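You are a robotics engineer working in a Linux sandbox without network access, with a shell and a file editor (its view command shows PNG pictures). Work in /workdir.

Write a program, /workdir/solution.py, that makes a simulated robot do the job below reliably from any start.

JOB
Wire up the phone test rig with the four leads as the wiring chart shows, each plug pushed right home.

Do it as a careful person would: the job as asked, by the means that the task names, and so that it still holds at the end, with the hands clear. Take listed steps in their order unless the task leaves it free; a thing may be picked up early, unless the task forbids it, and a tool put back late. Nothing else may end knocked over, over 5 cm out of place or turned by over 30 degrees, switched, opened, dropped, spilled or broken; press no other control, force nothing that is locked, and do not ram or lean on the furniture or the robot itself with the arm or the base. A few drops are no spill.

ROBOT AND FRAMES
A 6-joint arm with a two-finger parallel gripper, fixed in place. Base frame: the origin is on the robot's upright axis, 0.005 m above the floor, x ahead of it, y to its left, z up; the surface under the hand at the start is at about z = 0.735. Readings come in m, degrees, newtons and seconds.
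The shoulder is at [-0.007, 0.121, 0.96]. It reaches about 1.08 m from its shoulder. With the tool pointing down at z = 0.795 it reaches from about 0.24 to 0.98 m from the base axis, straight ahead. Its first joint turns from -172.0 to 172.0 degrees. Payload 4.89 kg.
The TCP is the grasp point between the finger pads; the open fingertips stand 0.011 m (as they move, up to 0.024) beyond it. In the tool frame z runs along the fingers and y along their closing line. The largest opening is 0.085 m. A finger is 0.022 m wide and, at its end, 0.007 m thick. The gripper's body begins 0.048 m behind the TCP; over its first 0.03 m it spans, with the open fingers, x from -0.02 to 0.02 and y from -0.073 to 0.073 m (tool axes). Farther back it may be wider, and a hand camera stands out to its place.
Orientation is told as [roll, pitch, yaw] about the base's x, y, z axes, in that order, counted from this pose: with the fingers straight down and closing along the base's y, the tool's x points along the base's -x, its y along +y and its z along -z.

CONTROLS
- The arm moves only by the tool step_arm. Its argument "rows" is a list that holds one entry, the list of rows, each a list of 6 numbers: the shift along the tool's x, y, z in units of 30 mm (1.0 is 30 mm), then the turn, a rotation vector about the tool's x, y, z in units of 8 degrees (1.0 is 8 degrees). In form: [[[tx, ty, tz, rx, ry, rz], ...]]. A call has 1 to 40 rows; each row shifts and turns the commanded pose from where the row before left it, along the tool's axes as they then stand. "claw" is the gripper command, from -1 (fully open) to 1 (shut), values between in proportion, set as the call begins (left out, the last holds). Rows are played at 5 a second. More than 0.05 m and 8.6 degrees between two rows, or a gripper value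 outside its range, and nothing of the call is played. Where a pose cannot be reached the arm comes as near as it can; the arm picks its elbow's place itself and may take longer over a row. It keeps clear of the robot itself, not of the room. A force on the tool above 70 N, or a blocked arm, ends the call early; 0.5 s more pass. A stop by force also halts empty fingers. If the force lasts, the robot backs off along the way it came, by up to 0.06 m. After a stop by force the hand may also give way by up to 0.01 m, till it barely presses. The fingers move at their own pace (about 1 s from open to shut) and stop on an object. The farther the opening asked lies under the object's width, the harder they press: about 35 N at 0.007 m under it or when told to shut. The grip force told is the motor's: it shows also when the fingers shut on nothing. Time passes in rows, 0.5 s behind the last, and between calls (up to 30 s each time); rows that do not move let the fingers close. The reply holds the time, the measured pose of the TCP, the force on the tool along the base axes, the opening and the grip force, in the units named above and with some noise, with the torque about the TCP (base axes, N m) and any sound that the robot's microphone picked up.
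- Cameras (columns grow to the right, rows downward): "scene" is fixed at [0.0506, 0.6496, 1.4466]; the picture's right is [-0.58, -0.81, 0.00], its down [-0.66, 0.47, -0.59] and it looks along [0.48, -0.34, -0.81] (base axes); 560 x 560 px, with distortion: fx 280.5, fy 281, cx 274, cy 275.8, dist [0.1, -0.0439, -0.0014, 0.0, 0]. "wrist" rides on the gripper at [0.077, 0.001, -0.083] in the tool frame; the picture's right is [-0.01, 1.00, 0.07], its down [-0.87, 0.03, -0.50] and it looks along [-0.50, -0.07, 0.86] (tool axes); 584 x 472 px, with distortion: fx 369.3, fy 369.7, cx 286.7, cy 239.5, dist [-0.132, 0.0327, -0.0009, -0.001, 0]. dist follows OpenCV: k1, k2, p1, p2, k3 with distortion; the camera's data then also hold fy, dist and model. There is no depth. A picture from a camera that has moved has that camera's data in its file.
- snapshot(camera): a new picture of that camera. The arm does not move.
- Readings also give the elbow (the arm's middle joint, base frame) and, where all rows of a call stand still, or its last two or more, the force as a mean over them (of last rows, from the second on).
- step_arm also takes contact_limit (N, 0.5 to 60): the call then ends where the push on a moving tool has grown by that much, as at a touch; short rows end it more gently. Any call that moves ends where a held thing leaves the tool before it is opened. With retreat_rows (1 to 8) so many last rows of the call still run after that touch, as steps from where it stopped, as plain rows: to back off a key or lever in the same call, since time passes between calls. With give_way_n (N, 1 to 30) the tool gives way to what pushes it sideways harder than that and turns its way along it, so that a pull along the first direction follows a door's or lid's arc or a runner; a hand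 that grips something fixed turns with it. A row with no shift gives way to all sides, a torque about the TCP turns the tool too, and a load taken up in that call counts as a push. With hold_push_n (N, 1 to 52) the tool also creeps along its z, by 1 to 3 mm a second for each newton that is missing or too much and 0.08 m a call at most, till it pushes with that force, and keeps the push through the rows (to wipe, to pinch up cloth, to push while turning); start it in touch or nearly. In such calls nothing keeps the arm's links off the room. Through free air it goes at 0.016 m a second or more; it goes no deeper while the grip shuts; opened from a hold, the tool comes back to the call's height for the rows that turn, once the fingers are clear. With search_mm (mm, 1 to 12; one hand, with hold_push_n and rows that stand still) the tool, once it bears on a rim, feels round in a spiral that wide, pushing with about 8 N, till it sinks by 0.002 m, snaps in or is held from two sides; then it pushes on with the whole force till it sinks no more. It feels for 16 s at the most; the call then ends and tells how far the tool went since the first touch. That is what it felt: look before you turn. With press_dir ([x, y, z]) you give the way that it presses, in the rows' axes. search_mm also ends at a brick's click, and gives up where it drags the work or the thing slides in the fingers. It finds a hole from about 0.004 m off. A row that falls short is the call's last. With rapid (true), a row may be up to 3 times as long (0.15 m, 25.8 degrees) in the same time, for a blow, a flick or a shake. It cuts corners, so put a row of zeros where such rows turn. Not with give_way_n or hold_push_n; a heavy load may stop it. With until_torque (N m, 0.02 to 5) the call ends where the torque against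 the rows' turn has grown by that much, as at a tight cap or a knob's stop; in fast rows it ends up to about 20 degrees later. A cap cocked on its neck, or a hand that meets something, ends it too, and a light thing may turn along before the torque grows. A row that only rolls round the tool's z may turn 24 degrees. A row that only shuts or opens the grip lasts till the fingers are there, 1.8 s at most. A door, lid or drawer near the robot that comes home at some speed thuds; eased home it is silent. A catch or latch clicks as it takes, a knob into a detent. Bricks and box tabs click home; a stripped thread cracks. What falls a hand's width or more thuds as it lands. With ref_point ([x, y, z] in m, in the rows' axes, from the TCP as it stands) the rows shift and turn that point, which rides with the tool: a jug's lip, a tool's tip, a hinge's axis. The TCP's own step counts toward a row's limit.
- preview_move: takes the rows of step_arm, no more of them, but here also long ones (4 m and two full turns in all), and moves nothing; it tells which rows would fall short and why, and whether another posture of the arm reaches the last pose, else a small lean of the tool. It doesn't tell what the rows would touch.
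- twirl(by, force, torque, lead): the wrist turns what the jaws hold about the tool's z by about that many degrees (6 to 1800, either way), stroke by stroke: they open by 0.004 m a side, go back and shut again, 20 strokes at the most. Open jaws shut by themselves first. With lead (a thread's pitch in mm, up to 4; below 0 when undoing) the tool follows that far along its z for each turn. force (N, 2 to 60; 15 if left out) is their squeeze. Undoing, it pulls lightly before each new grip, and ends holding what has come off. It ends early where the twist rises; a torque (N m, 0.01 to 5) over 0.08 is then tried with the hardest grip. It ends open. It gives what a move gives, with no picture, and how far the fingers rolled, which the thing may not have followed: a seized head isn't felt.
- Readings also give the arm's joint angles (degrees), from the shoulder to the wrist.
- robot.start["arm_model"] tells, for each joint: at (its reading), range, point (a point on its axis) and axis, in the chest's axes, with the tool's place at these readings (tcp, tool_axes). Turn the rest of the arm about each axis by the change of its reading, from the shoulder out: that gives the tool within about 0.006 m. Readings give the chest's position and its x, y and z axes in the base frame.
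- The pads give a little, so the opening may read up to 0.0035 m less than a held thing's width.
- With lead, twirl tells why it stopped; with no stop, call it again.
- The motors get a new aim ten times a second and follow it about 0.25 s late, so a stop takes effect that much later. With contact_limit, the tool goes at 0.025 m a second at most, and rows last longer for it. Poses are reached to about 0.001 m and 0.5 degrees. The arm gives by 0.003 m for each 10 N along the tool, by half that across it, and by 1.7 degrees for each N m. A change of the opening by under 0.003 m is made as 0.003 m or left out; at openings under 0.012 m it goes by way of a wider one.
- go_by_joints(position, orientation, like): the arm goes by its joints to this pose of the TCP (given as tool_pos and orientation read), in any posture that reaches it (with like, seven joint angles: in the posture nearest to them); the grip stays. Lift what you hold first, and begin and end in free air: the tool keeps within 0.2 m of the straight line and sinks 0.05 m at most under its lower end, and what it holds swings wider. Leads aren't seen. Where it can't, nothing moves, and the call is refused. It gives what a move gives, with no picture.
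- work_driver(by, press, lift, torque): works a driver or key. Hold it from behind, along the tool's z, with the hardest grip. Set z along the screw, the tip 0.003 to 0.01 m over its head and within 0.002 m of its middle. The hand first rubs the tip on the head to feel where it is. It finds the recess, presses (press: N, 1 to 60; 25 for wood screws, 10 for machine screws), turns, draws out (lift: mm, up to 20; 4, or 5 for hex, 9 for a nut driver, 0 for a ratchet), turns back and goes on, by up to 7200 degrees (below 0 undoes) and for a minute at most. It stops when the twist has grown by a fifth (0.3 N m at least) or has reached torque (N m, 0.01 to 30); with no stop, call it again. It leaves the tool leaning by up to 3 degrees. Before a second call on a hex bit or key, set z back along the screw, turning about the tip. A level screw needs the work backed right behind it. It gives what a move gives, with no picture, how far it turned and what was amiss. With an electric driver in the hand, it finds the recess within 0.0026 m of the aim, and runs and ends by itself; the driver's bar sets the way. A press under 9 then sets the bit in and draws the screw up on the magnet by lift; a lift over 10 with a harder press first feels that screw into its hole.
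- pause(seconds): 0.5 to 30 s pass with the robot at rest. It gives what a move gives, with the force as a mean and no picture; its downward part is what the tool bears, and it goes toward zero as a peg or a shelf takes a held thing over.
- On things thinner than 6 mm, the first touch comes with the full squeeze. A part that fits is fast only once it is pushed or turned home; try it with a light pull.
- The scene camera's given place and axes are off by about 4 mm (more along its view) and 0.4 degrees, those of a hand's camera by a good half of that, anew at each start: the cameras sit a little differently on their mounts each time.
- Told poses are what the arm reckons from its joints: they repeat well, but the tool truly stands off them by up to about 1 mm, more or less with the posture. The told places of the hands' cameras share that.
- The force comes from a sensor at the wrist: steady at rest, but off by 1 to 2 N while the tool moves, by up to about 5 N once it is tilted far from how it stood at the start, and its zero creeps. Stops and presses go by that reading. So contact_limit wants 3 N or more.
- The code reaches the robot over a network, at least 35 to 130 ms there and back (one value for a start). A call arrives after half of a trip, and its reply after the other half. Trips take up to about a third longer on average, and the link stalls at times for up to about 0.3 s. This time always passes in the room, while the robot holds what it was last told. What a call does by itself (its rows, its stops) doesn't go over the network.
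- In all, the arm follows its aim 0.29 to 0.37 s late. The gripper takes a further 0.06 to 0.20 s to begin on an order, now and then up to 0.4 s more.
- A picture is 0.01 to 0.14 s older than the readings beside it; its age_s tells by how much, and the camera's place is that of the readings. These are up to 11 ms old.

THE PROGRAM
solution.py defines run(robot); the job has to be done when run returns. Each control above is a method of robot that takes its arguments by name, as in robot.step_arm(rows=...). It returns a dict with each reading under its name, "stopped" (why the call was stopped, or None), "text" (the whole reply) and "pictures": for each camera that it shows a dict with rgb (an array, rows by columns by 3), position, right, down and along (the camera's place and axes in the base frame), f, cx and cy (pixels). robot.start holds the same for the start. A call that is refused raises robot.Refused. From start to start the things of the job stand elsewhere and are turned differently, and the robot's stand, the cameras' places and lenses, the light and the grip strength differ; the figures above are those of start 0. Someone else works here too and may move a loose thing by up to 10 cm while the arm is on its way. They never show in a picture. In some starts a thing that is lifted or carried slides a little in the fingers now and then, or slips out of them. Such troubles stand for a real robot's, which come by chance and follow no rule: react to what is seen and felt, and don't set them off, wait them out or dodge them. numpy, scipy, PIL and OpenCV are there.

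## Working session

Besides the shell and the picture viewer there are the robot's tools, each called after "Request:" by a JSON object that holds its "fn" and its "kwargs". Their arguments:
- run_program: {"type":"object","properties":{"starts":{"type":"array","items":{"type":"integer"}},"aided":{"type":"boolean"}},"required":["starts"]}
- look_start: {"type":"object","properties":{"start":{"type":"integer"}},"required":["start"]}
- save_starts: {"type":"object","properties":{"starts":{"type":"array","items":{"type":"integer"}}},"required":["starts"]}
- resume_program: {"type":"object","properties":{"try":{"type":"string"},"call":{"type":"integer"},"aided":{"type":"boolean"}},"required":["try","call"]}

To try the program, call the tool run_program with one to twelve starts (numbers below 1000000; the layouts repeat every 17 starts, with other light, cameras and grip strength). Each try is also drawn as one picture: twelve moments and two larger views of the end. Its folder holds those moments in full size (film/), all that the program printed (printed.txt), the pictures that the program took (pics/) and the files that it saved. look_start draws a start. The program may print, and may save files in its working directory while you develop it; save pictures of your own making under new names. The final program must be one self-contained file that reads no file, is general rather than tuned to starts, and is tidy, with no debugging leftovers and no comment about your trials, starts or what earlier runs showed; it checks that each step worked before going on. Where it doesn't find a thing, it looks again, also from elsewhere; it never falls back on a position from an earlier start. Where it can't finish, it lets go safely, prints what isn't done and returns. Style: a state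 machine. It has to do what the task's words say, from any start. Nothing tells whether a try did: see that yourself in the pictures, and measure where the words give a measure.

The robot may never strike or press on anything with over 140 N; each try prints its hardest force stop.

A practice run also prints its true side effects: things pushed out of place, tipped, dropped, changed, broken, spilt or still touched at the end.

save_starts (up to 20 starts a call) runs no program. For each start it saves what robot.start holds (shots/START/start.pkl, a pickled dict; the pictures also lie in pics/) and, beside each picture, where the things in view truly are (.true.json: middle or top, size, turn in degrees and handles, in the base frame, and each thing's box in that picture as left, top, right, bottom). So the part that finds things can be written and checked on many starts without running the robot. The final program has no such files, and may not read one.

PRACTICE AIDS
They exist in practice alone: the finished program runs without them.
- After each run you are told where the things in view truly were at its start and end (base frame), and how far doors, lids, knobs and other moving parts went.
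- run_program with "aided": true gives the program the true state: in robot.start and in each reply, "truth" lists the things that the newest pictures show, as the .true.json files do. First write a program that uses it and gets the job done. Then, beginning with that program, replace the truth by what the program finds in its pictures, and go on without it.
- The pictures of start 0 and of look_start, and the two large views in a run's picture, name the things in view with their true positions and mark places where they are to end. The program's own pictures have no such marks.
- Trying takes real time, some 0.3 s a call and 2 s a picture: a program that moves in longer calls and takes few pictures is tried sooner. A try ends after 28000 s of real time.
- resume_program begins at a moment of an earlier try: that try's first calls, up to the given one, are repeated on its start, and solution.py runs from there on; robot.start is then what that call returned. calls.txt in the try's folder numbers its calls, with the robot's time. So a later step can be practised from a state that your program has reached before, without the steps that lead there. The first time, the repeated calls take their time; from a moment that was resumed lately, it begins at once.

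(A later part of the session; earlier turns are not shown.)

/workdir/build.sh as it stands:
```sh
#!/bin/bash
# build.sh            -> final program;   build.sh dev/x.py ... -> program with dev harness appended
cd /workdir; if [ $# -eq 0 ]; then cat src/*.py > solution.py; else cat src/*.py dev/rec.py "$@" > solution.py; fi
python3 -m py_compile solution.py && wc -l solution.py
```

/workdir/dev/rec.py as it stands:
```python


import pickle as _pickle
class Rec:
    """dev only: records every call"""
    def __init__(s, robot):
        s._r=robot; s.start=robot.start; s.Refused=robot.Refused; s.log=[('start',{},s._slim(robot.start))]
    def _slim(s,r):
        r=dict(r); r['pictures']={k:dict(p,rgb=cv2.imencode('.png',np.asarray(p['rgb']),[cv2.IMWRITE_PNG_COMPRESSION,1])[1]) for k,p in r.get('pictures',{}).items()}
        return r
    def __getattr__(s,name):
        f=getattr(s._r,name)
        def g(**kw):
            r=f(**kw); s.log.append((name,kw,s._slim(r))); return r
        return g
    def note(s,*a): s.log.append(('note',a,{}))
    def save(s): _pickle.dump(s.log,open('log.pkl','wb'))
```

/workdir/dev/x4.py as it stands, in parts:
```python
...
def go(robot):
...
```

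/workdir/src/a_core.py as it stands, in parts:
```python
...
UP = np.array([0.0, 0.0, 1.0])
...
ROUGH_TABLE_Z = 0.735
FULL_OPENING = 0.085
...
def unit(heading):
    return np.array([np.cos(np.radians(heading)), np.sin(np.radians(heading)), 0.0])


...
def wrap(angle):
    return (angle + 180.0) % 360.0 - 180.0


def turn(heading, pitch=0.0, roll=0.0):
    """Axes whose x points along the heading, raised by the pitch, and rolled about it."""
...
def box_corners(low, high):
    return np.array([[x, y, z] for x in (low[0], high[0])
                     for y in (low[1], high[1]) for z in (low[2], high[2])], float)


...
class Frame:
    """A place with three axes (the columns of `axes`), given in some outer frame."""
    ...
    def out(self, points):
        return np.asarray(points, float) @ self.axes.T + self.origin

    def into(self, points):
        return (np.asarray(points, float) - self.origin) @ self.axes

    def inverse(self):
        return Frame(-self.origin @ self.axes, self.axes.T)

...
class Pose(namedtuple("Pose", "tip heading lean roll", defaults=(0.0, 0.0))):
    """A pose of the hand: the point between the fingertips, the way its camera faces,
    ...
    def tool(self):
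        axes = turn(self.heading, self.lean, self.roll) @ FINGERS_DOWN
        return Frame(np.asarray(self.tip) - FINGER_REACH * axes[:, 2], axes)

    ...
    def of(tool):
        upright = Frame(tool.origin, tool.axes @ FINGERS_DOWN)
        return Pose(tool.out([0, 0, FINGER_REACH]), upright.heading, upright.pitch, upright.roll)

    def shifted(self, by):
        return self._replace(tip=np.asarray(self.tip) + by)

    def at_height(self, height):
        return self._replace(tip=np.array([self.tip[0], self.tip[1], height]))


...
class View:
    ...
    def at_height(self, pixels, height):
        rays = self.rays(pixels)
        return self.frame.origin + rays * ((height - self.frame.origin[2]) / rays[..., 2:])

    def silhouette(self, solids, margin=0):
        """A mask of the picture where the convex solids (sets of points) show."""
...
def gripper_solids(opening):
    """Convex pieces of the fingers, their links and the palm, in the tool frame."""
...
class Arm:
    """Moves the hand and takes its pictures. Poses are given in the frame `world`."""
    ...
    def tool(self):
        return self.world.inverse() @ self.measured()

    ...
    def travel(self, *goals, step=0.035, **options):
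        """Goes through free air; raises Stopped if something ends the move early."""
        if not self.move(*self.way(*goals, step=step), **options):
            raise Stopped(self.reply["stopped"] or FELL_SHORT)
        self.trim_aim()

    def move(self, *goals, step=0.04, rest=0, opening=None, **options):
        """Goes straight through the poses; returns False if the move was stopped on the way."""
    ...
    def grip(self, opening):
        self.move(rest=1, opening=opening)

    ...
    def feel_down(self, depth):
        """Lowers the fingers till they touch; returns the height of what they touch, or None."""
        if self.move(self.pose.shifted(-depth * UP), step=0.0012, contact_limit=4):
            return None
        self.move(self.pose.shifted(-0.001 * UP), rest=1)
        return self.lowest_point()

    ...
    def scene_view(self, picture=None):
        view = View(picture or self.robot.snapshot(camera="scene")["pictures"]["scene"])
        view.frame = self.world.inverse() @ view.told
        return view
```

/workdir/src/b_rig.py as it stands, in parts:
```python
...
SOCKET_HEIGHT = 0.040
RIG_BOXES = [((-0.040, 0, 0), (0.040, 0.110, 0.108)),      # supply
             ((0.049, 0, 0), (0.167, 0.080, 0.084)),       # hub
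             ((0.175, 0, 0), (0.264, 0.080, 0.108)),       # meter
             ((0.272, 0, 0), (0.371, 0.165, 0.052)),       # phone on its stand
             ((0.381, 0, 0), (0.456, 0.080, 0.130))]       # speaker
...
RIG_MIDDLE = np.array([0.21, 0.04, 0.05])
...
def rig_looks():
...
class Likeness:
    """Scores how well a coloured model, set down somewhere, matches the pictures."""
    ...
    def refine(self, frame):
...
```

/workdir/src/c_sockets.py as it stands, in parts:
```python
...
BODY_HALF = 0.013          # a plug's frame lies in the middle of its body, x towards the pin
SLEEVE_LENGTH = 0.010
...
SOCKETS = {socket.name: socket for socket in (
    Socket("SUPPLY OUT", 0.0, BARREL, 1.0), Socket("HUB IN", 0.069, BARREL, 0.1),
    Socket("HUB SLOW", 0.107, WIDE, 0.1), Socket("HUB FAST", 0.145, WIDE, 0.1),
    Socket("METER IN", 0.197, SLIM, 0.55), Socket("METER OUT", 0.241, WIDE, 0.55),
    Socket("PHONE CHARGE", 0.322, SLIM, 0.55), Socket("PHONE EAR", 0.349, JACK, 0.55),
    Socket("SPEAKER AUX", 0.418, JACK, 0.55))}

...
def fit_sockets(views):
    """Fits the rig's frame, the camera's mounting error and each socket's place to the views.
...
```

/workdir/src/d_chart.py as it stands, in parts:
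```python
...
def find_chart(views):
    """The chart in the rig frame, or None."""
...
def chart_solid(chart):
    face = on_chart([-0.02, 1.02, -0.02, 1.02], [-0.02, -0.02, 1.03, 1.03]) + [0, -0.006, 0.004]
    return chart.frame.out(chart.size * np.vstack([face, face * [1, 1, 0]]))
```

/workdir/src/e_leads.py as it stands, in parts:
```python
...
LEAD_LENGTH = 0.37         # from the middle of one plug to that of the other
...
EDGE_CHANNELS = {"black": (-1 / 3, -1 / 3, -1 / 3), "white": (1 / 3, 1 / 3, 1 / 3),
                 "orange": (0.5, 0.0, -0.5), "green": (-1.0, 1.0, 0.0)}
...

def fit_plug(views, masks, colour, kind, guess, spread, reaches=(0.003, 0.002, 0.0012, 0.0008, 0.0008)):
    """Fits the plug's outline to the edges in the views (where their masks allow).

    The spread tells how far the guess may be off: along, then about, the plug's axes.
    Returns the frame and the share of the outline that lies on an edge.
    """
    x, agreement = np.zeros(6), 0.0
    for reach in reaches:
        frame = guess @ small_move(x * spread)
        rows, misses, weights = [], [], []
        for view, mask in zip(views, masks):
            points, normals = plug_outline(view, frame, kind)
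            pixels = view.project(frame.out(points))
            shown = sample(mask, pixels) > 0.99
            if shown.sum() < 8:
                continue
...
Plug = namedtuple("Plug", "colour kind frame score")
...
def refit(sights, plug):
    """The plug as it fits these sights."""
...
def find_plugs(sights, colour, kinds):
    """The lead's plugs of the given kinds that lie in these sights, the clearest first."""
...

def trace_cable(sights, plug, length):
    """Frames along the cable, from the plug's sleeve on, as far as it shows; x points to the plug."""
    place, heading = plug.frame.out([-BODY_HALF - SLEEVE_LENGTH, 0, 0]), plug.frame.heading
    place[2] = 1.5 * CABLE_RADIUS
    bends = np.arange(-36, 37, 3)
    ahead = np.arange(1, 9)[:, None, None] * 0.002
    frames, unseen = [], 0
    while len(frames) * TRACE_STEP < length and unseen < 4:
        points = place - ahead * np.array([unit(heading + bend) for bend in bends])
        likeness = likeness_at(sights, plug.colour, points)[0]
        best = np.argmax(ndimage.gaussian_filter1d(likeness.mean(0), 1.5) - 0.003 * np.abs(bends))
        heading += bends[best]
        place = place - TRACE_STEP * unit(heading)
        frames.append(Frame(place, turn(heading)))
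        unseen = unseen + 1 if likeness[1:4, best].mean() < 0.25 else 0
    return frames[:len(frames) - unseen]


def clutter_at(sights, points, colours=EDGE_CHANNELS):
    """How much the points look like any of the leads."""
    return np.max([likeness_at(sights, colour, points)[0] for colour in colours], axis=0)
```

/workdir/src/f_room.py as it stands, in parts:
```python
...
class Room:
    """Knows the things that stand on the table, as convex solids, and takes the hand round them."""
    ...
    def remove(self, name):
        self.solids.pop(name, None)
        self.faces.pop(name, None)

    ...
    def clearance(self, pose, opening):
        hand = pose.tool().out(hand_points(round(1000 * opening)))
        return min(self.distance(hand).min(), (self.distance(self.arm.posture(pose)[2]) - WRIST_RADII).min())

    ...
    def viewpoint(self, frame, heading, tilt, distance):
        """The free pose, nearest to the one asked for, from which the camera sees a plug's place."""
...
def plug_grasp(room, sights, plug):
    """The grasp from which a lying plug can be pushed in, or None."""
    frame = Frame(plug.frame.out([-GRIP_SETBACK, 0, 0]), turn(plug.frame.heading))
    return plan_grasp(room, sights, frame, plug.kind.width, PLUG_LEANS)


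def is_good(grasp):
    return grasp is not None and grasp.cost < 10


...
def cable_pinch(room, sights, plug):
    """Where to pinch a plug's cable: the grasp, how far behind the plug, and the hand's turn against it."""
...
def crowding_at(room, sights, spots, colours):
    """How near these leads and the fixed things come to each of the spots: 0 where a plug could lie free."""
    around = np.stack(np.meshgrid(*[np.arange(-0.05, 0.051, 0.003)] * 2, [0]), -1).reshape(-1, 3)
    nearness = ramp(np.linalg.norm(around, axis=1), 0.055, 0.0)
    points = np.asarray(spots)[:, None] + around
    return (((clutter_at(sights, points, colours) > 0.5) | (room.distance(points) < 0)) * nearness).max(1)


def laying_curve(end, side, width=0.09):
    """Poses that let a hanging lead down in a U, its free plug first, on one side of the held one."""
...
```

```bash
cd /workdir && cat > src/g_hold.py <<'E'
# ---------------------------------------------------------------- a plug in the hand

HELD_SPREAD = np.array([0.003, 0.001, 0.0015, 0.5, 6.0, 0.5])
SEATED_SPREAD = np.array([0.004, 0.001, 0.0005, 0.5, 1.5, 1.5])
MOUTH_DEPTH = 0.003        # a pin that stops short of this has missed its socket
MOUTH_PUSH, HOME_PUSH, HARDEST_PUSH = 14.0, 16.0, 45.0
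PROBES = np.array([(0, 0, 0), (0, 0, 0), (0, 0, -2), (0, 0, 2), (2, 0, 0), (-2, 0, 0), (0, 0, -4), (0, 0, 4)]) / 1000

Push = namedtuple("Push", "depth snapped")


def seat_frame(place, gap=0.0):
    """The frame of a plug whose body stands this far off the socket at that place."""
    return Frame(place - [0, BODY_HALF + gap, 0], turn(90))


class Hold:
    """A plug between the fingers. `hand` is the hand's pose in the plug's frame."""

    def __init__(self, arm, plug):
        self.arm, self.colour, self.kind = arm, plug.colour, plug.kind
        self.hand = self.squared(plug.frame, arm.tool)

    @staticmethod
    def squared(frame, tool):
        hand = Pose.of(frame.inverse() @ tool)
        return Pose(hand.tip * [1, 0, 1], 0.0, hand.lean)

    @property
    def is_firm(self):
        return abs(self.arm.gap - self.kind.width) < 0.0015

    def frame(self, tool):
        return tool @ self.hand.tool().inverse()

    def pose_at(self, place, depth):
        """The hand's pose with the pin this deep in the socket at that place."""
        return Pose(seat_frame(place, self.kind.pin_length - depth).out(self.hand.tip), 90.0, self.hand.lean)

    def depth(self, place):
        return self.frame(self.arm.tool).out([BODY_HALF + self.kind.pin_length, 0, 0])[1] - place[1]

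    def look(self, spread=HELD_SPREAD):
        """Where the plug shows between the fingers: the hand's pose on it, and how well that fits."""
        view = self.arm.look()
        between = ~view.silhouette([view.tool.out(solid) for solid in gripper_solids(self.kind.width - 0.002)])
        expected = self.frame(view.tool)
        fits = [fit_plug([view], [between], self.colour, self.kind, expected, spread, start=np.array(start))
                for start in ([x, 0, 0, 0, pitch, 0] for x in (0, -1.5, 1.5) for pitch in (0, -2, 2))]
        frame, agreement = max(fits, key=lambda fit: fit[1])
        return self.squared(frame, view.tool), agreement

    def push(self, place):
        """Pushes on from where the plug is, following the socket's sideways guidance, till it bears."""
        self.arm.move(rest=3)
        free_force, snapped = self.arm.force, False
        start, aside = self.depth(place), np.zeros(3)
        for aim in np.arange(start + 0.003, self.kind.pin_length + 0.02, 0.0015):
            moved = self.arm.move(self.pose_at(place + aside, aim), step=0.001, rest=2)
            force, depth = self.arm.force - free_force, self.depth(place)
            snapped |= "snap" in str(self.arm.reply.get("heard", ""))
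            limit = HOME_PUSH if snapped else MOUTH_PUSH if depth < MOUTH_DEPTH else HARDEST_PUSH
            if not moved or -force[1] > limit or depth > self.kind.pin_length + 0.004:
                break
            aside = np.clip(aside + 0.00015 * force * [1, 0, 1], -0.003, 0.003)
        self.arm.move(self.pose_at(place + aside, depth), step=0.002, rest=1)
        return Push(depth, snapped)

    def insert(self, place):
        """Tries the socket, and the places right around it if the pin lands on its rim."""
        for probe in PROBES:
            for gap in (0.004, 0.002):
                self.arm.travel(self.pose_at(place + probe, -gap), step=0.004, rest=1)
            push = self.push(place + probe)
            if push.snapped or MOUTH_DEPTH < push.depth < self.kind.pin_length + 0.004:
                return push
            self.arm.travel(self.arm.pose.shifted([0, -max(push.depth, 0) - 0.008, 0]), step=0.004)
            if push.depth < MOUTH_DEPTH:
                self.hand = self.hand.shifted([push.depth, 0, 0])
                hand, agreement = self.look(HELD_SPREAD * [0.2, 1, 2, 1, 1, 1])
                self.hand = hand if agreement > 0.65 else self.hand
        return None


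E
cat > src/h_job.py <<'E'
# ---------------------------------------------------------------- the job

OVERVIEW = Pose(np.array([0.21, -0.16, 0.29]), 90, 8)
CHART_VIEWS = [Pose(np.array(tip), heading, 32) for tip, heading in (
    ((0.21, -0.10, 0.33), 90), ((0.0, -0.08, 0.33), 70), ((0.42, -0.08, 0.33), 110))]
SOCKET_VIEWS = [Pose(np.array([u, -0.06, 0.05]), heading, lean) for u, heading, lean in (
    (0.38, 90, 30), (0.34, 115, 25), (0.28, 65, 25), (0.22, 90, 36),
    (0.22, 90, 12), (0.14, 115, 25), (0.08, 65, 25), (0.035, 90, 30))]
FRONT_VIEW = Pose(np.array([0.21, -0.11, 0.31]), 90, -8)
ROUND_VIEWS = [Pose(np.array([u, v, 0.32]), heading, lean) for u, v, heading, lean in (
    (-0.15, -0.04, 90, -6), (0.0, 0.12, 0, 0), (0.44, 0.11, 180, 0), (0.56, -0.05, 90, -3))]
CARRY_HEIGHT, HANGING_HEIGHT = 0.07, 0.49
MOST_TRIES, MOST_STEPS = 12, 400

Plan = namedtuple("Plan", "cost lead plug grasp pinch hanging")


class Lead:
    """One row of the chart, and what is known of that lead."""

    def __init__(self, colour, *sockets):
        self.colour = colour
        self.sockets = [SOCKETS[name] for name in sockets]
        self.empty = list(self.sockets)
        self.loose = []
        self.tries = 0

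    @property
    def is_begun(self):
        return len(self.empty) == 1

    def other(self, plug):
        return next((other for other in self.loose if other is not plug), None)

    def socket_for(self, plug):
        """The socket that takes this plug; of two alike, the one that leaves the lead uncrossed."""
        fitting = [socket for socket in self.empty if socket.kind == plug.kind]
        other = self.other(plug)
        return fitting[-1 if other and plug.frame.into(other.frame.origin)[1] > 0 else 0]


def behind_rig(point):
    return point[1] > 0.05 and RIG_BOXES[0][0][0] < point[0] < RIG_BOXES[-1][1][0]


class Job:
    """The state machine: each state is a method that returns the next one."""

    def __init__(self, robot):
        self.arm = Arm(robot)
        self.room = Room(self.arm)
        self.places = {}           # of the sockets, by name
        self.leads = []
        self.sights = []           # of the table since it was last touched
        self.inspected = []
        self.surveys = 0
        self.plan = self.hold = self.socket = None
        self.gripping = False

    def run(self):
        state = self.find_rig
        for _ in range(MOST_STEPS):
            try:
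                state = state()
            except (Stopped, self.arm.robot.Refused):
                state = self.recover if self.leads else None
            if state is None:
                break
        self.finish()

    # ---- learning the place

    def find_rig(self):
        """Finds the rig in the first pictures, or else by looking around, and confirms it from above."""
        arm = self.arm
        base, first = arm.world, arm.pose.at_height(max(arm.pose.tip[2], ROUGH_TABLE_Z + 0.3))
        for bearing in (None, 0, 45, -45):
            if bearing is not None:
                arm.world = base
                arm.travel(first, Pose(0.55 * unit(bearing), bearing, 10).at_height(first.tip[2] + 0.05))
            rig, score = find_rig([arm.look(), arm.scene_view()])
            if score > 0.55:
                arm.world = rig
                arm.travel(arm.pose.at_height(0.3), OVERVIEW, opening=FULL_OPENING)
                view = arm.look()
                rig, score = Likeness(rig_looks(), [view]).refine(base)
                if score > 0.65:
                    arm.world = arm.world @ rig
                    self.sights = [self.room.sight(arm.place(view))]
                    return self.feel_table
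        arm.world = base
        print("The rig wasn't found.")
        return None

    def feel_table(self):
        """Finds the table's height by touching a bare spot of it."""
        arm = self.arm
        spots = np.array([[u, -0.09, 0] for u in (0.2, 0.16, 0.24, 0.12, 0.28, 0.08, 0.32)])
        spot = spots[crowding_at(self.room, self.sights, spots, EDGE_CHANNELS).argmin()]
        arm.travel(Pose(spot + 0.03 * UP, 90), opening=0.024, rest=1)
        height = arm.feel_down(0.06)
        if height is None:
            print("The table wasn't felt.")
            return None
        arm.world = arm.world @ Frame(height * UP, np.eye(3))
        arm.travel(arm.pose.at_height(0.06), step=0.015)
        return self.measure_sockets

    def measure_sockets(self):
        """Looks at the sockets from close by, and fits the rig and the camera's mounting to them."""
        arm = self.arm
        for shift in ([0, 0, 0], [0.015, -0.01, 0.01], [-0.015, -0.02, 0]):
            views = []
            for pose in SOCKET_VIEWS:
                arm.travel(pose.shifted(shift), opening=FULL_OPENING, rest=1)
                views.append(arm.look())
            for _ in range(3):
                fit = fit_sockets([arm.place(view) for view in views])
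                if fit:
                    rig, mount_error, self.places = fit
                    arm.world, arm.mount_error = arm.world @ rig, arm.mount_error @ mount_error
            if len(self.places) == len(SOCKETS):
                return self.read_chart
        print("The sockets weren't all found.")
        return None

    def read_chart(self):
        views = []
        for pose in CHART_VIEWS:
            self.room.go(pose)
            views.append(self.arm.look())
        chart = find_chart(views)
        if chart:
            self.room.put("chart", chart_solid(chart))
        self.leads = [Lead("black", "SUPPLY OUT", "HUB IN"), Lead("orange", "HUB FAST", "METER IN"),
                      Lead("white", "METER OUT", "PHONE CHARGE"), Lead("green", "PHONE EAR", "SPEAKER AUX")]
        self.sights = []
        return self.survey

    # ---- choosing a plug

    def waiting(self):
        """The leads to look for next: one that is half plugged in comes before the others."""
        leads = [lead for lead in self.leads if lead.empty and lead.tries < MOST_TRIES]
        return [lead for lead in leads if lead.is_begun and lead.tries < MOST_TRIES // 2] or leads

    def survey(self):
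        """Looks round the table till the loose plugs show clearly."""
        leads = self.waiting()
        if not leads:
            return self.check_all
        thorough = bool(self.sights)
        last_seen = [plug.frame.origin[0] for lead in leads for plug in lead.loose]
        way_round = -1 if last_seen and min(last_seen) > RIG_MIDDLE[0] else 1
        shift = 0.03 * unit(137 * self.surveys) * thorough
        self.surveys += 1
        self.inspected = []
        for pose in [FRONT_VIEW] + ROUND_VIEWS[::way_round]:
            self.room.go(pose.shifted(shift), opening=FULL_OPENING, step=0.04)
            self.sights.append(self.room.sight(self.arm.look()))
            for lead in leads:
                lead.loose = find_plugs(self.sights, lead.colour, [socket.kind for socket in lead.empty])
            if not thorough and all(sum(plug.score > 0.7 for plug in lead.loose) == len(lead.empty) for lead in leads):
                break
        return self.choose

    def plan_for(self, lead, plug):
        """How to take a plug: straight to its socket if it lies well, or else by its cable to a free spot."""
        room, sights = self.room, self.sights
        cable = [frame.origin for end in lead.loose for frame in trace_cable(sights, end, LEAD_LENGTH / 2)]
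        cable += [end.frame.origin for end in lead.loose]
        others = [other.colour for other in self.leads if other is not lead and other.empty]
        covered = bool(others) and (clutter_at(sights, np.array(cable), others) > 0.6).any()
        cost = 6 * covered + lead.tries
        grasp = plug_grasp(room, sights, plug)
        if is_good(grasp):
            other = lead.other(plug)
            stuck = other is None or plug_grasp(room, sights, other) is None
            hanging = not lead.is_begun and (stuck or any(map(behind_rig, cable)))
            distance = abs(plug.frame.origin[0] - RIG_MIDDLE[0]) + plug.frame.origin[1]
            return Plan(cost + grasp.cost + 2 * hanging + 5 * distance, lead, plug, grasp, None, hanging)
        pinch = cable_pinch(room, sights, plug)
        return pinch and Plan(cost + 8 + pinch.grasp.cost, lead, plug, None, pinch, False)

    def choose(self):
        plans = [self.plan_for(lead, plug) for lead in self.waiting() for plug in lead.loose]
        self.plan = min(filter(None, plans), key=lambda plan: plan.cost, default=None)
        if self.plan is None:
            for lead in self.waiting():
                lead.tries += 3
            self.sights = self.sights[-1:]
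            return self.survey
        if not any(plug is self.plan.plug for plug in self.inspected):
            return self.inspect
        self.plan.lead.tries += 1
        return self.take_plug if self.plan.grasp else self.shift_plug

    def inspect(self):
        """Looks at the chosen plug from close by; it may have been moved, or be no plug at all."""
        lead, plug = self.plan.lead, self.plan.plug
        sights = []
        for tilt, distance in ((0, 0.2), (30, 0.18)):
            pose = self.room.viewpoint(plug.frame, plug.frame.heading, tilt, distance)
            if pose is not None:
                self.room.go(pose, opening=CARRY_OPENING)
                sights.append(self.room.sight(self.arm.look()))
        seen = sights and look_again(sights, plug)
        if not seen:
            lead.tries += 1
            self.sights = sights
            return self.survey
        self.sights += sights
        lead.loose = [seen if other is plug else other for other in lead.loose]
        self.inspected.append(seen)
        return self.choose

    # ---- handling

    def reach_down(self, grasp):
        """Lowers the open fingers to just above the table; False if they land on something else."""
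        arm = self.arm
        arm.travel(grasp.pose.shifted(0.013 * UP), step=0.008, rest=1, opening=grasp.opening)
        height = arm.feel_down(0.02)
        if height is None or height > 0.0025:
            return False
        lift = 0.0008 + Pose.of(arm.tool).tip[2] - arm.pose.tip[2]
        arm.move(grasp.pose.at_height(arm.pose.tip[2] + lift))
        return True

    def let_go(self, opening):
        """Opens the fingers and lifts them clear."""
        self.arm.grip(opening)
        self.gripping, self.sights = False, []
        self.arm.travel(self.arm.pose.shifted(0.04 * UP), step=0.012)
        self.arm.travel(self.arm.pose.at_height(max(0.16, self.arm.pose.tip[2])))

    def take_plug(self):
        """Takes the chosen plug off the table, after a last look from right above it."""
        arm, lead, plug, grasp = self.arm, self.plan.lead, self.plan.plug, self.plan.grasp
        self.socket = lead.socket_for(plug)
        self.room.go(grasp.pose.shifted(0.03 * UP), opening=grasp.opening, step=0.02)
        sight = self.room.sight(arm.look())
        there = refit([sight], plug)
        if there.score < 0.4 or np.linalg.norm(there.frame.origin - plug.frame.origin) > 0.005:
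            self.let_go(grasp.opening)
            return self.survey
        aside = plug.frame.into(there.frame.origin)[1] * unit(plug.frame.heading + 90)
        if self.reach_down(grasp._replace(pose=grasp.pose.shifted(aside))):
            arm.grip(0)
            self.hold, self.gripping = Hold(arm, plug), True
            if self.hold.is_firm:
                return self.carry_hanging if self.plan.hanging else self.carry
        self.let_go(grasp.opening)
        return self.survey

    def free_spot(self, near, depth, colours):
        """A bare place in front of the rig, as near as may be to a place along it."""
        spots = np.array([[near + shift, -depth, 0.003] for shift in np.arange(-0.2, 0.201, 0.01)])
        spots = spots[np.abs(spots[:, 0] - RIG_MIDDLE[0]) < 0.38]
        costs = crowding_at(self.room, self.sights, spots, colours) + 2 * np.abs(spots[:, 0] - near)
        return spots[costs.argmin()]

    def carry_hanging(self):
        """Lifts the whole lead over the boxes and lays it down in front of its sockets."""
        arm, lead = self.arm, self.plan.lead
        side = 1 if self.socket is lead.sockets[0] else -1
        others = [colour for colour in EDGE_CHANNELS if colour != lead.colour]
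        landing = self.free_spot(self.socket.u + side * 0.1, 0.1, others)
        end = self.hold.pose_at(np.array([landing[0] - side * 0.12, 0, SOCKET_HEIGHT]), -0.03)
        curve = laying_curve(end, side)
        arm.travel(arm.pose.shifted(0.03 * UP), step=0.01)
        arm.travel(arm.pose.at_height(0.2), *(pose.at_height(HANGING_HEIGHT)._replace(lean=pose.lean + 20)
                                              for pose in (arm.pose, curve[0])), step=0.025)
        arm.travel(curve[0].shifted(0.04 * UP), step=0.02, rest=12)
        arm.travel(*curve)
        return self.carry

    def carry(self):
        """Takes the plug low round the rig's corner to its socket, and sees how it sits in the fingers."""
        arm, hold, place = self.arm, self.hold, self.places[self.socket.name]
        goals = [hold.pose_at(place + 0.012 * UP, -0.07)]
        u, v, _ = arm.pose.tip
        if v > -0.06 and abs(u - RIG_MIDDLE[0]) > 0.25:
            wide = RIG_MIDDLE[0] + np.sign(u - RIG_MIDDLE[0]) * max(abs(u - RIG_MIDDLE[0]), 0.31)
            goals.insert(0, arm.pose._replace(tip=np.array([wide, -0.07, 0])))
        arm.travel(arm.pose.at_height(max(arm.pose.tip[2], 0.03)), step=0.01)
        self.room.go(*goals, height=CARRY_HEIGHT, step=0.015)
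        hand, agreement = hold.look()
        if agreement > 0.5:
            hold.hand = hand
        if not self.can_insert():
            return self.put_down
        arm.travel(hold.pose_at(place, -0.012), step=0.01)
        hand, nearer_agreement = hold.look()
        if nearer_agreement > max(0.5, agreement - 0.1):
            hold.hand = hand
        return self.insert if self.can_insert() else self.put_down

    def can_insert(self):
        hold = self.hold
        most_of_the_way = hold.pose_at(self.places[self.socket.name], hold.kind.pin_length - 0.002)
        boxes = Room(self.arm)
        return hold.is_firm and 5 < hold.hand.lean < 36 and boxes.clearance(most_of_the_way, self.arm.gap) > 0

    def put_down(self):
        """Lays what is held on a free spot of the table, to take it anew."""
        arm = self.arm
        spot = self.free_spot(arm.pose.tip[0], 0.07, EDGE_CHANNELS)
        self.room.go(Pose(spot + 0.03 * UP, 90, PLUG_LEANS[0]), step=0.015)
        arm.feel_down(0.04)
        self.let_go(CARRY_OPENING)
        return self.survey

    def insert(self):
        push = self.hold.insert(self.places[self.socket.name])
        if push is None:
            return self.put_down
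        self.leave_socket()
        return self.accept if push.snapped else self.check_seat

    def leave_socket(self):
        self.arm.grip(self.socket.kind.width + 0.006)
        self.arm.move(self.arm.pose.shifted([0, -0.006, 0.016]), step=0.005)
        self.arm.travel(self.arm.pose.shifted([0, -0.03, 0.03]), step=0.015)
        self.let_go(CARRY_OPENING)

    def owner(self, socket):
        return next(lead for lead in self.leads if socket in lead.sockets)

    def accept(self):
        """Notes that the socket is filled."""
        lead, place, half = self.owner(self.socket), self.places[self.socket.name], self.socket.kind.width / 2
        if self.socket in lead.empty:
            lead.empty.remove(self.socket)
        self.room.put(self.socket.name, place + box_corners((-half, -0.04, -0.006), (half, 0, 0.006)))
        return self.survey

    def seat_gap(self, socket):
        """How far the plug in a socket stands off it, as seen from above; None if none is there."""
        home = seat_frame(self.places[socket.name])
        boxes = Room(self.arm)
        self.room.go(boxes.viewpoint(home, 90, 18, 0.17), opening=CARRY_OPENING)
        view = self.arm.look()
        fits = [fit_plug([view], [view.clear], self.owner(socket).colour, socket.kind, home, SEATED_SPREAD,
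                         start=np.array([x, 0, 0, 0, 0, 0])) for x in (0, -1, -2)]
        frame, agreement = max(fits, key=lambda fit: fit[1])
        return -home.into(frame.origin)[0] if agreement > 0.45 else None

    def check_seat(self):
        """Looks whether the plug is home; if it stands off, takes it again and pushes it on."""
        arm, socket, lead = self.arm, self.socket, self.owner(self.socket)
        gap = self.seat_gap(socket)
        if gap is not None and gap < 0.0012:
            return self.accept
        self.room.remove(socket.name)
        if socket not in lead.empty:
            lead.empty = [other for other in lead.sockets if other is socket or other in lead.empty]
        lead.tries += 1
        if gap is None or lead.tries > MOST_TRIES:
            return self.survey
        place = self.places[socket.name]
        plug = Plug(lead.colour, socket.kind, seat_frame(place, gap), 1.0)
        pose = Pose(plug.frame.out([-GRIP_SETBACK - 0.001, 0, -0.005]), 90, 18)
        self.room.go(pose.shifted([0, -0.006, 0.03]), opening=socket.kind.width + 0.007, step=0.02)
        arm.travel(pose, step=0.004, rest=1)
        arm.grip(0)
        push = Hold(arm, plug).push(place)
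        self.leave_socket()
        return self.accept if push.snapped else self.check_seat

    def shift_plug(self):
        """Pinches the cable of a plug that can't be taken where it lies, and lays that plug on a free spot."""
        arm, lead, pinch = self.arm, self.plan.lead, self.plan.pinch
        self.room.go(pinch.grasp.pose.shifted(0.03 * UP), opening=pinch.grasp.opening, step=0.02)
        if self.reach_down(pinch.grasp):
            arm.grip(0)
            self.gripping = arm.gap > 0.0006
        if self.gripping:
            target = lead.socket_for(self.plan.plug).u
            spot = self.free_spot(np.clip(arm.pose.tip[0], target - 0.12, target + 0.12), 0.06, EDGE_CHANNELS)
            end = Pose(spot - [0, pinch.behind, 0], 90 + pinch.turned, arm.pose.lean).at_height(arm.pose.tip[2] + 0.003)
            above = end.shifted([0, 0.4 * pinch.behind, 0.02 + 0.8 * pinch.behind])
            self.room.go(above, height=above.tip[2], step=0.012)
            arm.travel(end, step=0.008)
        self.let_go(0.016)
        return self.survey

    def recover(self):
        """After a move that was stopped: sets down what is still held, and looks at everything anew."""
        if self.gripping and self.arm.gap > 0.0006:
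            self.gripping = False
            return self.put_down
        self.let_go(CARRY_OPENING)
        return self.survey

    # ---- the end

    def check_all(self):
        """Looks at every plug once more: work on the others may have pulled one out."""
        for lead in self.leads:
            for self.socket in lead.sockets:
                if self.socket not in lead.empty:
                    gap = self.seat_gap(self.socket)
                    if gap is None or gap > 0.0015:
                        return self.check_seat
        return None

    def finish(self):
        """Clears the hand and tells what is left undone."""
        if self.leads:
            self.room.go(OVERVIEW, opening=CARRY_OPENING)
        else:
            print("Not done: no lead is plugged in.")
        for lead in self.leads:
            for socket in lead.empty:
                print(f"Not done: the {lead.colour} lead isn't home in {socket.name}.")


def run(robot):
    Job(robot).run()
E
python3 - <<'E'
p='/workdir/src/e_leads.py'; s=open(p).read()
s=s.replace("def fit_plug(views, masks, colour, kind, guess, spread, reaches=(0.003, 0.002, 0.0012, 0.0008, 0.0008)):","def fit_plug(views, masks, colour, kind, guess, spread, start=np.zeros(6)):")
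s=s.replace("""    x, agreement = np.zeros(6), 0.0
    for reach in reaches:""","""    x, agreement = start, 0.0
    for reach in (0.003, 0.002, 0.0012, 0.0008, 0.0008):""")
s=s.replace("along, then about, the plug's axes.\n","along, then about, the plug's axes.\n    The search begins `start` such spreads from the guess.\n")
s=s.replace('''def trace_cable(''','''def look_again(sights, plug):
    """The plug as closer sights show it, or None if it isn't there."""
    fits = [refit(sights, plug._replace(frame=plug.frame @ Frame([x, 0, 0], np.eye(3)))) for x in (0, -0.006, 0.006)]
    best = refit(sights, max(fits, key=lambda fit: fit.score))
    return best if best.score > 0.5 else None


def trace_cable(''')
open(p,'w').write(s)
E
cat > dev/h.py <<'E'
np.set_printoptions(suppress=True,linewidth=200,precision=3)
def _truth(a,col,near=None):
    T=[t for n,k,r in a.robot.log[-3:] for t in r.get('truth',[]) if col in t['name'] and 'plug' in t['name']]
    if near is not None: T=sorted(T,key=lambda t:np.linalg.norm(a.world.into(t['centre'])-near))[:1]
    return T
def _err(a,p):
    mid=p.frame.out([(p.kind.pin_length-SLEEVE_LENGTH)/2,0,0]); T=_truth(a,p.colour,mid)
    if not T: return ''
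    t=T[0]; e=(mid-a.world.into(t['centre']))@turn(p.frame.heading)*1000
    return 'err%s'%np.r_[e,wrap(p.frame.heading-(t['yaw']+90-a.world.heading)),p.frame.pitch-(t['tilt']-90)].round(1)
def _pl(p): return '%s %s (%.3f %.3f %.3f) h%.0f p%.0f r%.0f s%.2f'%(p.colour,p.kind.name,*p.frame.origin,p.frame.heading,p.frame.pitch,p.frame.roll,p.score)
def _wrap(cls,name,after,before=None):
    f=getattr(cls,name)
    @functools.wraps(f)
    def g(s,*a,**k):
        if before: before(s,*a)
        try: r=f(s,*a,**k)
        except Stopped as e:
            if cls is Job: print('   STOPPED',name,str(e)[:150],s.arm.pose.tip,s.arm.gap)
            raise
        after(s,r,*a); return r
    setattr(cls,name,g)
def _calls(a): return sum(n not in('note','start') for n,_,_ in a.robot.log)
def _state(name):
    def before(s):
        a=s.arm; a.robot.note('state',name,a.world.origin,a.world.axes,a.mount_error.origin,a.mount_error.axes,dict(s.room.solids))
        print('%d t%.0f %s'%(_calls(a),a.reply['t'],name.upper()))
    def after(s,r):
        a=s.arm
        if name=='measure_sockets':
            a.robot.note('rig',a.world.origin,a.world.axes); a.robot.note('mount',a.mount_error.origin,a.mount_error.axes)
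            print('   mount',a.mount_error.origin*1000,'sock z',np.array([p[2] for p in s.places.values()])*1000)
        if name=='survey':
            for l in s.waiting():
                for p in l.loose: print('   ',_pl(p))
        if name=='choose' and s.plan:
            p=s.plan; g=p.grasp or p.pinch.grasp
            print('   plan %.1f %s lean %.0f open %.0f gcost %.1f'%(p.cost,_pl(p.plug),g.pose.lean,g.opening*1000,g.cost),'HANG'*p.hanging,'PINCH %.3f %d'%p.pinch[1:] if p.pinch else '',_err(a,p.plug) if r.__name__!='inspect' else '')
        if name in('take_plug','shift_plug'): print('   gap',a.gap,'grip',a.reply['grasp_force'],r.__name__,s.hold and (s.hold.hand.tip*1000).round(1))
    _wrap(Job,name,after,before)
for _n in 'find_rig feel_table measure_sockets read_chart survey choose inspect take_plug carry_hanging carry put_down insert accept check_seat shift_plug tip_over recover check_all finish'.split():
    if hasattr(Job,_n): _state(_n)
_wrap(Job,'seat_gap',lambda s,r,k:print('   seat',k.name,r and round(r*1000,1)))
_wrap(Arm,'feel_down',lambda s,r,*a:print('   felt',r and round(r*1000,1),s.force.round(1)))
_wrap(Hold,'look',lambda s,r,*a:print('   held',(r[0].tip*1000).round(1),'lean %.1f ag %.2f'%(r[0].lean,r[1]),_err(s.arm,Plug(s.colour,s.kind,s.arm.tool@r[0].tool().inverse(),0))))
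def _push(s,r,place):
    a=s.arm; out=[]; keep=a.reply
    for n,k,q in a.robot.log[s._n:]:
        a.reply=q; p=(s.frame(a.tool).out([BODY_HALF+s.kind.pin_length,0,0])-place)*1000
        out.append('%.1f:%.0f%s'%(p[1],-a.force[1],'*' if q.get('heard') else ''))
    print('   push',s.kind.name,r.snapped,' '.join(out),'| off',p[[0,2]].round(1),'F',a.force.round(0)); a.reply=keep
_wrap(Hold,'push',_push,lambda s,*a:setattr(s,'_n',len(s.arm.robot.log)))
def run(robot):
    import sys,traceback,time
    robot=Rec(robot); old=sys.stdout; sys.stdout=open('out.txt','w',buffering=1); t0=time.process_time()
    try:
        job=Job(robot); job.run()
        print('left',[k.name for l in job.leads for k in l.empty],'tries',[l.tries for l in job.leads],'cpu %.0f'%(time.process_time()-t0),file=old)
    except Exception: traceback.print_exc(file=old,limit=-3)
    finally: sys.stdout.close(); sys.stdout=old; robot.save()
E
./build.sh dev/h.py
```

```text
1663 solution.py
```

Request:
{"fn": "run_program", "kwargs": {"starts": [7], "aided": true}}

```text
start 7: the program ran to its end; ended at 897 s after 512 calls; force stops 0; side effects: none; picture: runs/013_start7/film.png
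truly, at the start (base frame, m): black lead middle [0.456, 0.709, 0.752]; black barrel plug middle [0.515, 0.801, 0.755], turned -56.0 degrees; black barrel plug middle [0.573, 0.719, 0.755], turned -76.0 degrees; orange lead middle [0.319, 0.568, 0.751]; orange wide plug middle [0.377, 0.655, 0.754], turned -71.0 degrees; orange slim plug middle [0.439, 0.57, 0.753], turned -78.0 degrees; white lead middle [0.885, 0.111, 0.751]; white wide plug middle [0.958, 0.185, 0.754], turned -82.0 degrees; green jack plug middle [0.877, 0.258, 0.754], turned 0.0 degrees; green jack plug middle [0.948, 0.246, 0.754], turned -17.0 degrees
truly, at the end (base frame, m): black lead middle [0.414, 0.396, 0.77]; black barrel plug middle [0.465, 0.488, 0.789], turned -48.0 degrees; black barrel plug middle [0.512, 0.438, 0.789], turned -48.0 degrees; orange lead middle [0.507, 0.293, 0.77]; orange wide plug middle [0.563, 0.381, 0.789], turned -48.0 degrees; orange slim plug middle [0.597, 0.342, 0.789], turned -48.0 degrees; white lead middle [0.584, 0.21, 0.77]; white wide plug middle [0.627, 0.31, 0.788], turned -48.0 degrees; white slim plug middle [0.681, 0.25, 0.789], turned -48.0 degrees; green lead middle [0.644, 0.144, 0.77]; green jack plug middle [0.702, 0.232, 0.789], turned -48.0 degrees; green jack plug middle [0.748, 0.181, 0.789], turned -48.0 degrees; wiring chart middle [0.795, 0.585, 0.891], turned -36.0 degrees
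Traceback (most recent call last):
  File "solution.py", line 870, in refit
    frame, agreement = fit_plug([sight.view for sight in sights], [sight.open for sight in sights],
                       ~~~~~~~~^^^^^^^^^^^^^^^^^^^^^^^^^^^^^^^^^^^^^^^^^^^^^^^^^^^^^^^^^^^^^^^^^^^^
  File "solution.py", line 840, in fit_plug
    shown = sample(mask, pixels) > 0.99
            ~~~~~~^^^^^^^^^^^^^^
  File "solution.py", line 177, in sample
    values = cv2.remap(np.asarray(image, np.float32), padded.reshape(-1, 1024, 2), None,
cv2.error: OpenCV(4.12.0) /io/opencv/modules/imgproc/src/imgwarp.cpp:1703: error: (-215:Assertion failed) !_map1.empty() in function 'remap'
```

```bash
cd /workdir && wc -l src/*.py && cut -c1-210 runs/013_start7/out.txt | grep -v -E "CHOOSE|ACCEPT|INSPECT" | head -150
```

```text
  383 src/a_core.py
  124 src/b_rig.py
   87 src/c_sockets.py
   61 src/d_chart.py
  263 src/e_leads.py
  164 src/f_room.py
   84 src/g_hold.py
  420 src/h_job.py
 1586 total
0 t0 FIND_RIG
4 t4 FEEL_TABLE
   felt -3.5 [0.3 0.3 3.4]
8 t17 MEASURE_SOCKETS
   mount [-1.464  0.21   3.578] sock z [40.011 40.108 39.939 39.836 39.937 40.174 39.848 40.11  40.015]
24 t33 READ_CHART
30 t45 SURVEY
    black barrel (-0.099 0.222 0.005) h63 p-4 r0 s0.89
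    black barrel (-0.199 0.233 0.005) h83 p-2 r0 s0.89
    orange wide (-0.184 0.032 0.007) h67 p2 r10 s0.90
    orange slim (-0.078 0.022 0.005) h60 p-2 r-8 s0.89
    white wide (0.557 0.147 0.006) h58 p-2 r31 s0.63
    white slim (0.607 0.137 0.004) h84 p-6 r26 s0.59
    green jack (0.450 0.134 0.004) h138 p0 r-0 s0.84
    green jack (0.506 0.179 0.003) h123 p-0 r0 s0.83
   plan 1.8 orange slim (-0.078 0.022 0.005) h60 p-2 r-8 s0.89 lean 18 open 26 gcost 0.2   
   plan 1.8 orange slim (-0.078 0.022 0.007) h60 p-5 r0 s0.82 lean 18 open 26 gcost 0.2   err[-1.5  1.7  2.5  0.2 -5.3]
44 t93 TAKE_PLUG
   felt -0.1 [1.4 0.8 3. ]
   gap 0.014 grip 90.6 carry [-2.4  0.  -3. ]
51 t107 CARRY
   held [-0.9 -0.  -2.6] lean 21.0 ag 0.82 err[-2.8  0.2  2.3 -0.1 -2.7]
   held [-0.7 -0.  -2.7] lean 20.4 ag 0.89 err[-3.5 -0.9  1.9 -0.1 -2.1]
56 t118 INSERT
   push slim False -3.4:3 -3.3:8 -3.3:14 -3.3:18 -3.3:2 | off [-0.2  0.1] F [ 0. -2. -1.]
   held [-3.9 -0.  -0.5] lean 18.2 ag 0.86 err[-0.5 -0.2 -0.1  0.3  0.1]
   push slim True -1.6:-1 0.4:3 1.5:3 3.2:3 4.4:3 6.0:4* 6.5:7 6.5:12 6.5:16 6.4:0 | off [1.2 0. ] F [ 1. -0. -3.]
83 t156 SURVEY
    orange wide (-0.027 -0.081 0.005) h141 p-3 r8 s0.87
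   plan 1.8 orange wide (-0.027 -0.081 0.005) h141 p-3 r8 s0.87 lean 14 open 30 gcost 0.0   
   plan 1.8 orange wide (-0.025 -0.081 0.005) h139 p0 r0 s0.92 lean 14 open 30 gcost 0.0   err[0.3 0.5 0.  0.4 0.4]
89 t166 TAKE_PLUG
   felt 0.0 [-0.5  1.   3.7]
   gap 0.0178 grip 90.8 carry [-3.3 -0.  -2. ]
96 t177 CARRY
   held [-3.8 -0.  -2.1] lean 14.6 ag 0.85 err[ 0.9 -0.   0.3 -0.7 -0.9]
   held [-3.6 -0.  -2.2] lean 14.2 ag 0.91 err[ 0.6 -0.5 -0.4 -0.7 -0.5]
101 t185 INSERT
   push wide True -1.9:-0 0.5:3 1.7:2 3.4:3 4.4:4 5.6:3 7.3:4 8.2:3* 9.0:7 9.0:12 8.9:16 9.0:-0 | off [ 1.7 -0.1] F [ 0.  0. -3.]
121 t215 SURVEY
    black barrel (-0.098 0.222 0.004) h63 p-2 r0 s0.91
    black barrel (-0.199 0.233 0.005) h82 p-2 r-0 s0.90
    white wide (0.556 0.147 0.006) h58 p-4 r31 s0.63
    white slim (0.607 0.137 0.005) h85 p-5 r36 s0.60
    green jack (0.450 0.134 0.004) h139 p0 r-0 s0.86
    green jack (0.506 0.179 0.004) h122 p-0 r0 s0.83
   plan 4.4 green jack (0.506 0.179 0.004) h122 p-0 r0 s0.83 lean 14 open 22 gcost 0.0 HANG  
   plan 4.4 green jack (0.507 0.177 0.007) h122 p-0 r0 s0.84 lean 14 open 22 gcost 0.0 HANG  err[-1.2  0.3  2.   0.9  0.5]
135 t258 TAKE_PLUG
   felt -0.3 [-0.3  1.8  3.8]
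   gap 0.0101 grip 90.5 carry_hanging [-3.3  0.  -3.4]
142 t273 CARRY_HANGING
148 t299 CARRY
   held [-2.7 -0.  -3.3] lean 18.6 ag 0.87 err[-1.1 -0.9  2.1  0.3 -4. ]
   held [-2.6 -0.  -3.4] lean 18.6 ag 0.86 err[-1.9 -0.4  2.3  0.2 -3.9]
153 t304 INSERT
   push jack True -2.0:-0 1.1:1 2.0:2 3.2:2 5.2:2 5.6:5 6.2:9 7.1:9 7.6:11 9.5:10 10.8:10 12.1:10* 12.4:14 12.4:18 12.4:-0 | off [1.4 0.7] F [ 2.  0. -2.]
176 t339 SURVEY
    green jack (0.311 -0.090 0.004) h124 p-1 r0 s0.91
   plan 1.1 green jack (0.311 -0.090 0.004) h124 p-1 r0 s0.91 lean 14 open 22 gcost 0.0   
   plan 1.0 green jack (0.311 -0.092 0.006) h124 p2 r0 s0.87 lean 14 open 22 gcost 0.0   err[-0.3  1.3  0.6  0.3  2. ]
182 t350 TAKE_PLUG
   felt -0.2 [-0.8  1.4  3.9]
   gap 0.0101 grip 90.2 carry [-3.2 -0.  -2.1]
189 t361 CARRY
   held [-3.2 -0.  -2.2] lean 15.1 ag 0.66 err[-0.7 -0.3  1.  -1.5 -1. ]
   held [-3.2 -0.  -2.2] lean 14.8 ag 0.72 err[-0.5 -0.7  1.  -0.6 -1. ]
194 t367 INSERT
   push jack True -2.1:-1 0.4:1 0.7:2 3.6:-0 5.4:-0 6.9:1 8.0:1 9.0:2 10.1:2 11.5:2 13.7:3* 13.7:6 13.7:12 13.7:14 13.7:18 13.6:-1 | off [1.9 0.3] F [ 0.  1. -3.]
218 t403 SURVEY
    black barrel (-0.099 0.222 0.004) h63 p-3 r0 s0.90
    black barrel (-0.199 0.233 0.005) h83 p-2 r0 s0.89
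    white wide (0.558 0.147 0.006) h63 p-2 r26 s0.69
    white slim (0.607 0.138 0.005) h78 p-6 r38 s0.59
   plan 2.5 white wide (0.558 0.147 0.006) h63 p-2 r26 s0.69 lean 14 open 30 gcost 0.0   
   plan 2.5 white wide (0.558 0.147 0.005) h61 p-0 r-0 s0.94 lean 14 open 30 gcost 0.0   err[-0.4  0.6 -0.5  0.3  1.9]
232 t437 TAKE_PLUG
   felt 0.0 [0.5 1.3 3. ]
   gap 0.0178 grip 91.3 carry [-3.4  0.  -2.7]
239 t450 CARRY
   held [-3.5 -0.  -2.8] lean 14.1 ag 0.60 err[ 0.3 -0.3 -0.5  0.5  1.2]
   held [-3.9 -0.  -3. ] lean 16.3 ag 0.60 err[ 0.  -0.8  0.4  0.4 -1. ]
245 t464 INSERT
   push wide True -1.7:-2 0.9:-1 2.3:2 3.1:3 4.8:4 5.3:4 7.1:4 8.9:4* 9.3:5 9.6:9 9.6:15 9.6:-0 | off [ 1.4 -0.6] F [ 0.  0. -0.]
265 t494 SURVEY
    white slim (0.482 -0.086 0.004) h37 p-2 r-14 s0.79
   plan 1.9 white slim (0.482 -0.086 0.004) h37 p-2 r-14 s0.79 lean 14 open 26 gcost 0.0   
   plan 1.9 white slim (0.482 -0.086 0.004) h38 p2 r-2 s0.87 lean 14 open 26 gcost 0.0   err[-0.4  0.7  0.3 -0.3  2.4]
271 t504 TAKE_PLUG
   felt -0.4 [-0.1  0.2  2.7]
   gap 0.014 grip 90.5 carry [-2.5 -0.  -1. ]
278 t515 CARRY
   held [-3.2  0.  -1.2] lean 11.0 ag 0.37 err[-0.1 -0.5  0.6  0.1  2.6]
   held [-8.8 -0.  -2.9] lean 9.3 ag 0.67 err[ 5.3 -0.5  2.7  0.1  5.2]
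283 t523 INSERT
   push slim False -2.0:-2 0.9:-1 2.5:-1 3.7:-1 5.3:-0 5.3:5 5.3:8 5.3:14 5.3:18 5.4:23 5.5:26 5.4:32 5.5:35 5.6:38 5.5:44 5.5:-1 | off [-0.1  2.4] F [-0.  1. -0.]
307 t560 CHECK_SEAT
   seat PHONE CHARGE None
309 t562 SURVEY
    white slim (0.318 -0.018 0.005) h89 p0 r-16 s0.89
   plan 12.0 white slim (0.318 -0.018 0.005) h89 p0 r-16 s0.89 lean 10 open 20 gcost 1.0  PINCH 0.038 0 
   plan 11.9 white slim (0.319 -0.019 0.003) h89 p-2 r-1 s0.95 lean 0 open 20 gcost 0.9  PINCH 0.043 0 err[ 0.   1.  -0.5  0.5 -1.8]
315 t572 SHIFT_PLUG
   felt -0.3 [-1.   1.   2.8]
   gap 0.0157 grip 0.3 survey [-8.8 -0.  -2.9]
326 t593 SURVEY
    white slim (0.286 -0.042 0.004) h87 p-0 r-13 s0.90
   plan 4.8 white slim (0.286 -0.042 0.004) h87 p-0 r-13 s0.90 lean 22 open 26 gcost 0.6   
   plan 4.4 white slim (0.286 -0.043 0.004) h87 p-0 r1 s0.91 lean 18 open 26 gcost 0.2   err[ 0.2  1.1 -0.   0.3 -0.4]
332 t604 TAKE_PLUG
   felt -0.2 [-0.2  1.7  3.2]
   gap 0.014 grip 90.6 carry [-3.3 -0.  -0.5]
339 t616 CARRY
   held [-3.8  0.  -0.7] lean 17.9 ag 0.59 err[ 0.8 -0.2  0.2  0.2  0.4]
   held [-3.7 -0.  -0.8] lean 17.9 ag 0.63 err[ 0.3 -0.2 -0.   0.2  0.3]
344 t622 INSERT
   push slim False -2.1:-2 0.1:1 0.0:6 0.0:9 0.0:15 -0.0:-0 | off [-0.3  1. ] F [-1.  0.  0.]
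   held [-3.7 -0.  -0.7] lean 17.5 ag 0.79 err[ 0.4 -0.1 -0.1 -0.7  0.5]
   push slim False -1.9:-1 -0.1:1 -0.0:5 -0.1:12 -0.1:15 -0.1:-1 | off [-0.1 -0.1] F [-1.  1.  0.]
   held [-3.7 -0.  -0.6] lean 17.5 ag 0.80 err[ 0.6 -0.6  0.  -0.7  0.1]
   push slim False -2.5:-1 0.1:0 -0.0:5 0.0:10 0.1:16 0.1:-0 | off [-0.2  0.2] F [-1.  0.  0.]
   held [-3.6 -0.  -0.9] lean 18.3 ag 0.75 err[ 0.1 -0.6  0.3 -0.7 -0.7]
   push slim False -1.9:-2 0.0:1 0.0:5 0.0:11 0.0:14 0.1:-1 | off [-0.2  0.1] F [ 0.  1. -0.]
   held [-3.6 -0.  -0.7] lean 17.4 ag 0.77 err[-0.1 -0.1  0.   0.2  1. ]
   push slim True -2.1:-2 0.4:-0 1.1:1 2.7:3 3.3:4 4.8:4 6.1:4* 6.3:8 6.2:14 6.3:17 6.3:-1 | off [-0.6  0.2] F [ 0.  1. -3.]
403 t705 SURVEY
    black barrel (-0.199 0.233 0.005) h83 p-1 r0 s0.90
    black barrel (-0.099 0.221 0.005) h63 p-1 r0 s0.90
   plan 5.2 black barrel (-0.199 0.233 0.005) h83 p-1 r0 s0.90 lean 14 open 24 gcost 0.0 HANG  
   plan 5.2 black barrel (-0.198 0.235 0.003) h82 p4 r0 s0.90 lean 14 open 24 gcost 0.0 HANG  err[ 1.8  1.2 -3.2  0.5  4.2]
411 t718 TAKE_PLUG
   felt 0.2 [-0.3  1.8  3.1]
   gap 0.0119 grip 91.0 carry_hanging [-3.   0.   0.7]
418 t731 CARRY_HANGING
423 t755 CARRY
   held [-4.3 -0.   0.2] lean 9.9 ag 0.65 err[ 3.5  0.1 -2.7 -0.7  3.4]
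   held [-4.2 -0.   0.1] lean 9.9 ag 0.76 err[ 3.1 -0.4 -2.8 -0.7  3.9]
428 t760 INSERT
   push barrel True -2.3:-1 0.7:-1 1.7:-2 3.3:-2 4.2:-0 6.0:1 6.9:3 7.3:5 8.1:8 8.4:10 9.7:12 11.0:11* 11.7:13 11.8:18 11.9:-3 | off [ 1.4 -1.2] F [-3.  3. -3.]
451 t796 SURVEY
    black barrel (0.092 -0.081 0.006) h66 p-1 r-0 s0.93
   plan 1.2 black barrel (0.092 -0.081 0.006) h66 p-1 r-0 s0.93 lean 14 open 24 gcost 0.0   
   plan 1.2 black barrel (0.092 -0.080 0.006) h65 p2 r-0 s0.87 lean 14 open 24 gcost 0.0   err[ 0.3  2.  -0.5  0.5  2.1]
457 t805 TAKE_PLUG
   felt 0.1 [0.1 1.3 2.9]
   gap 0.0119 grip 90.5 carry [-2.9 -0.  -1.9]
464 t816 CARRY
   held [-3.3 -0.  -2.2] lean 14.3 ag 0.36 err[0.6 0.2 0.1 1.2 0.1]
   held [-3.4 -0.  -2.3] lean 13.1 ag 0.29 err[ 0.7 -0.3  0.   1.2  1.3]
469 t822 INSERT
```

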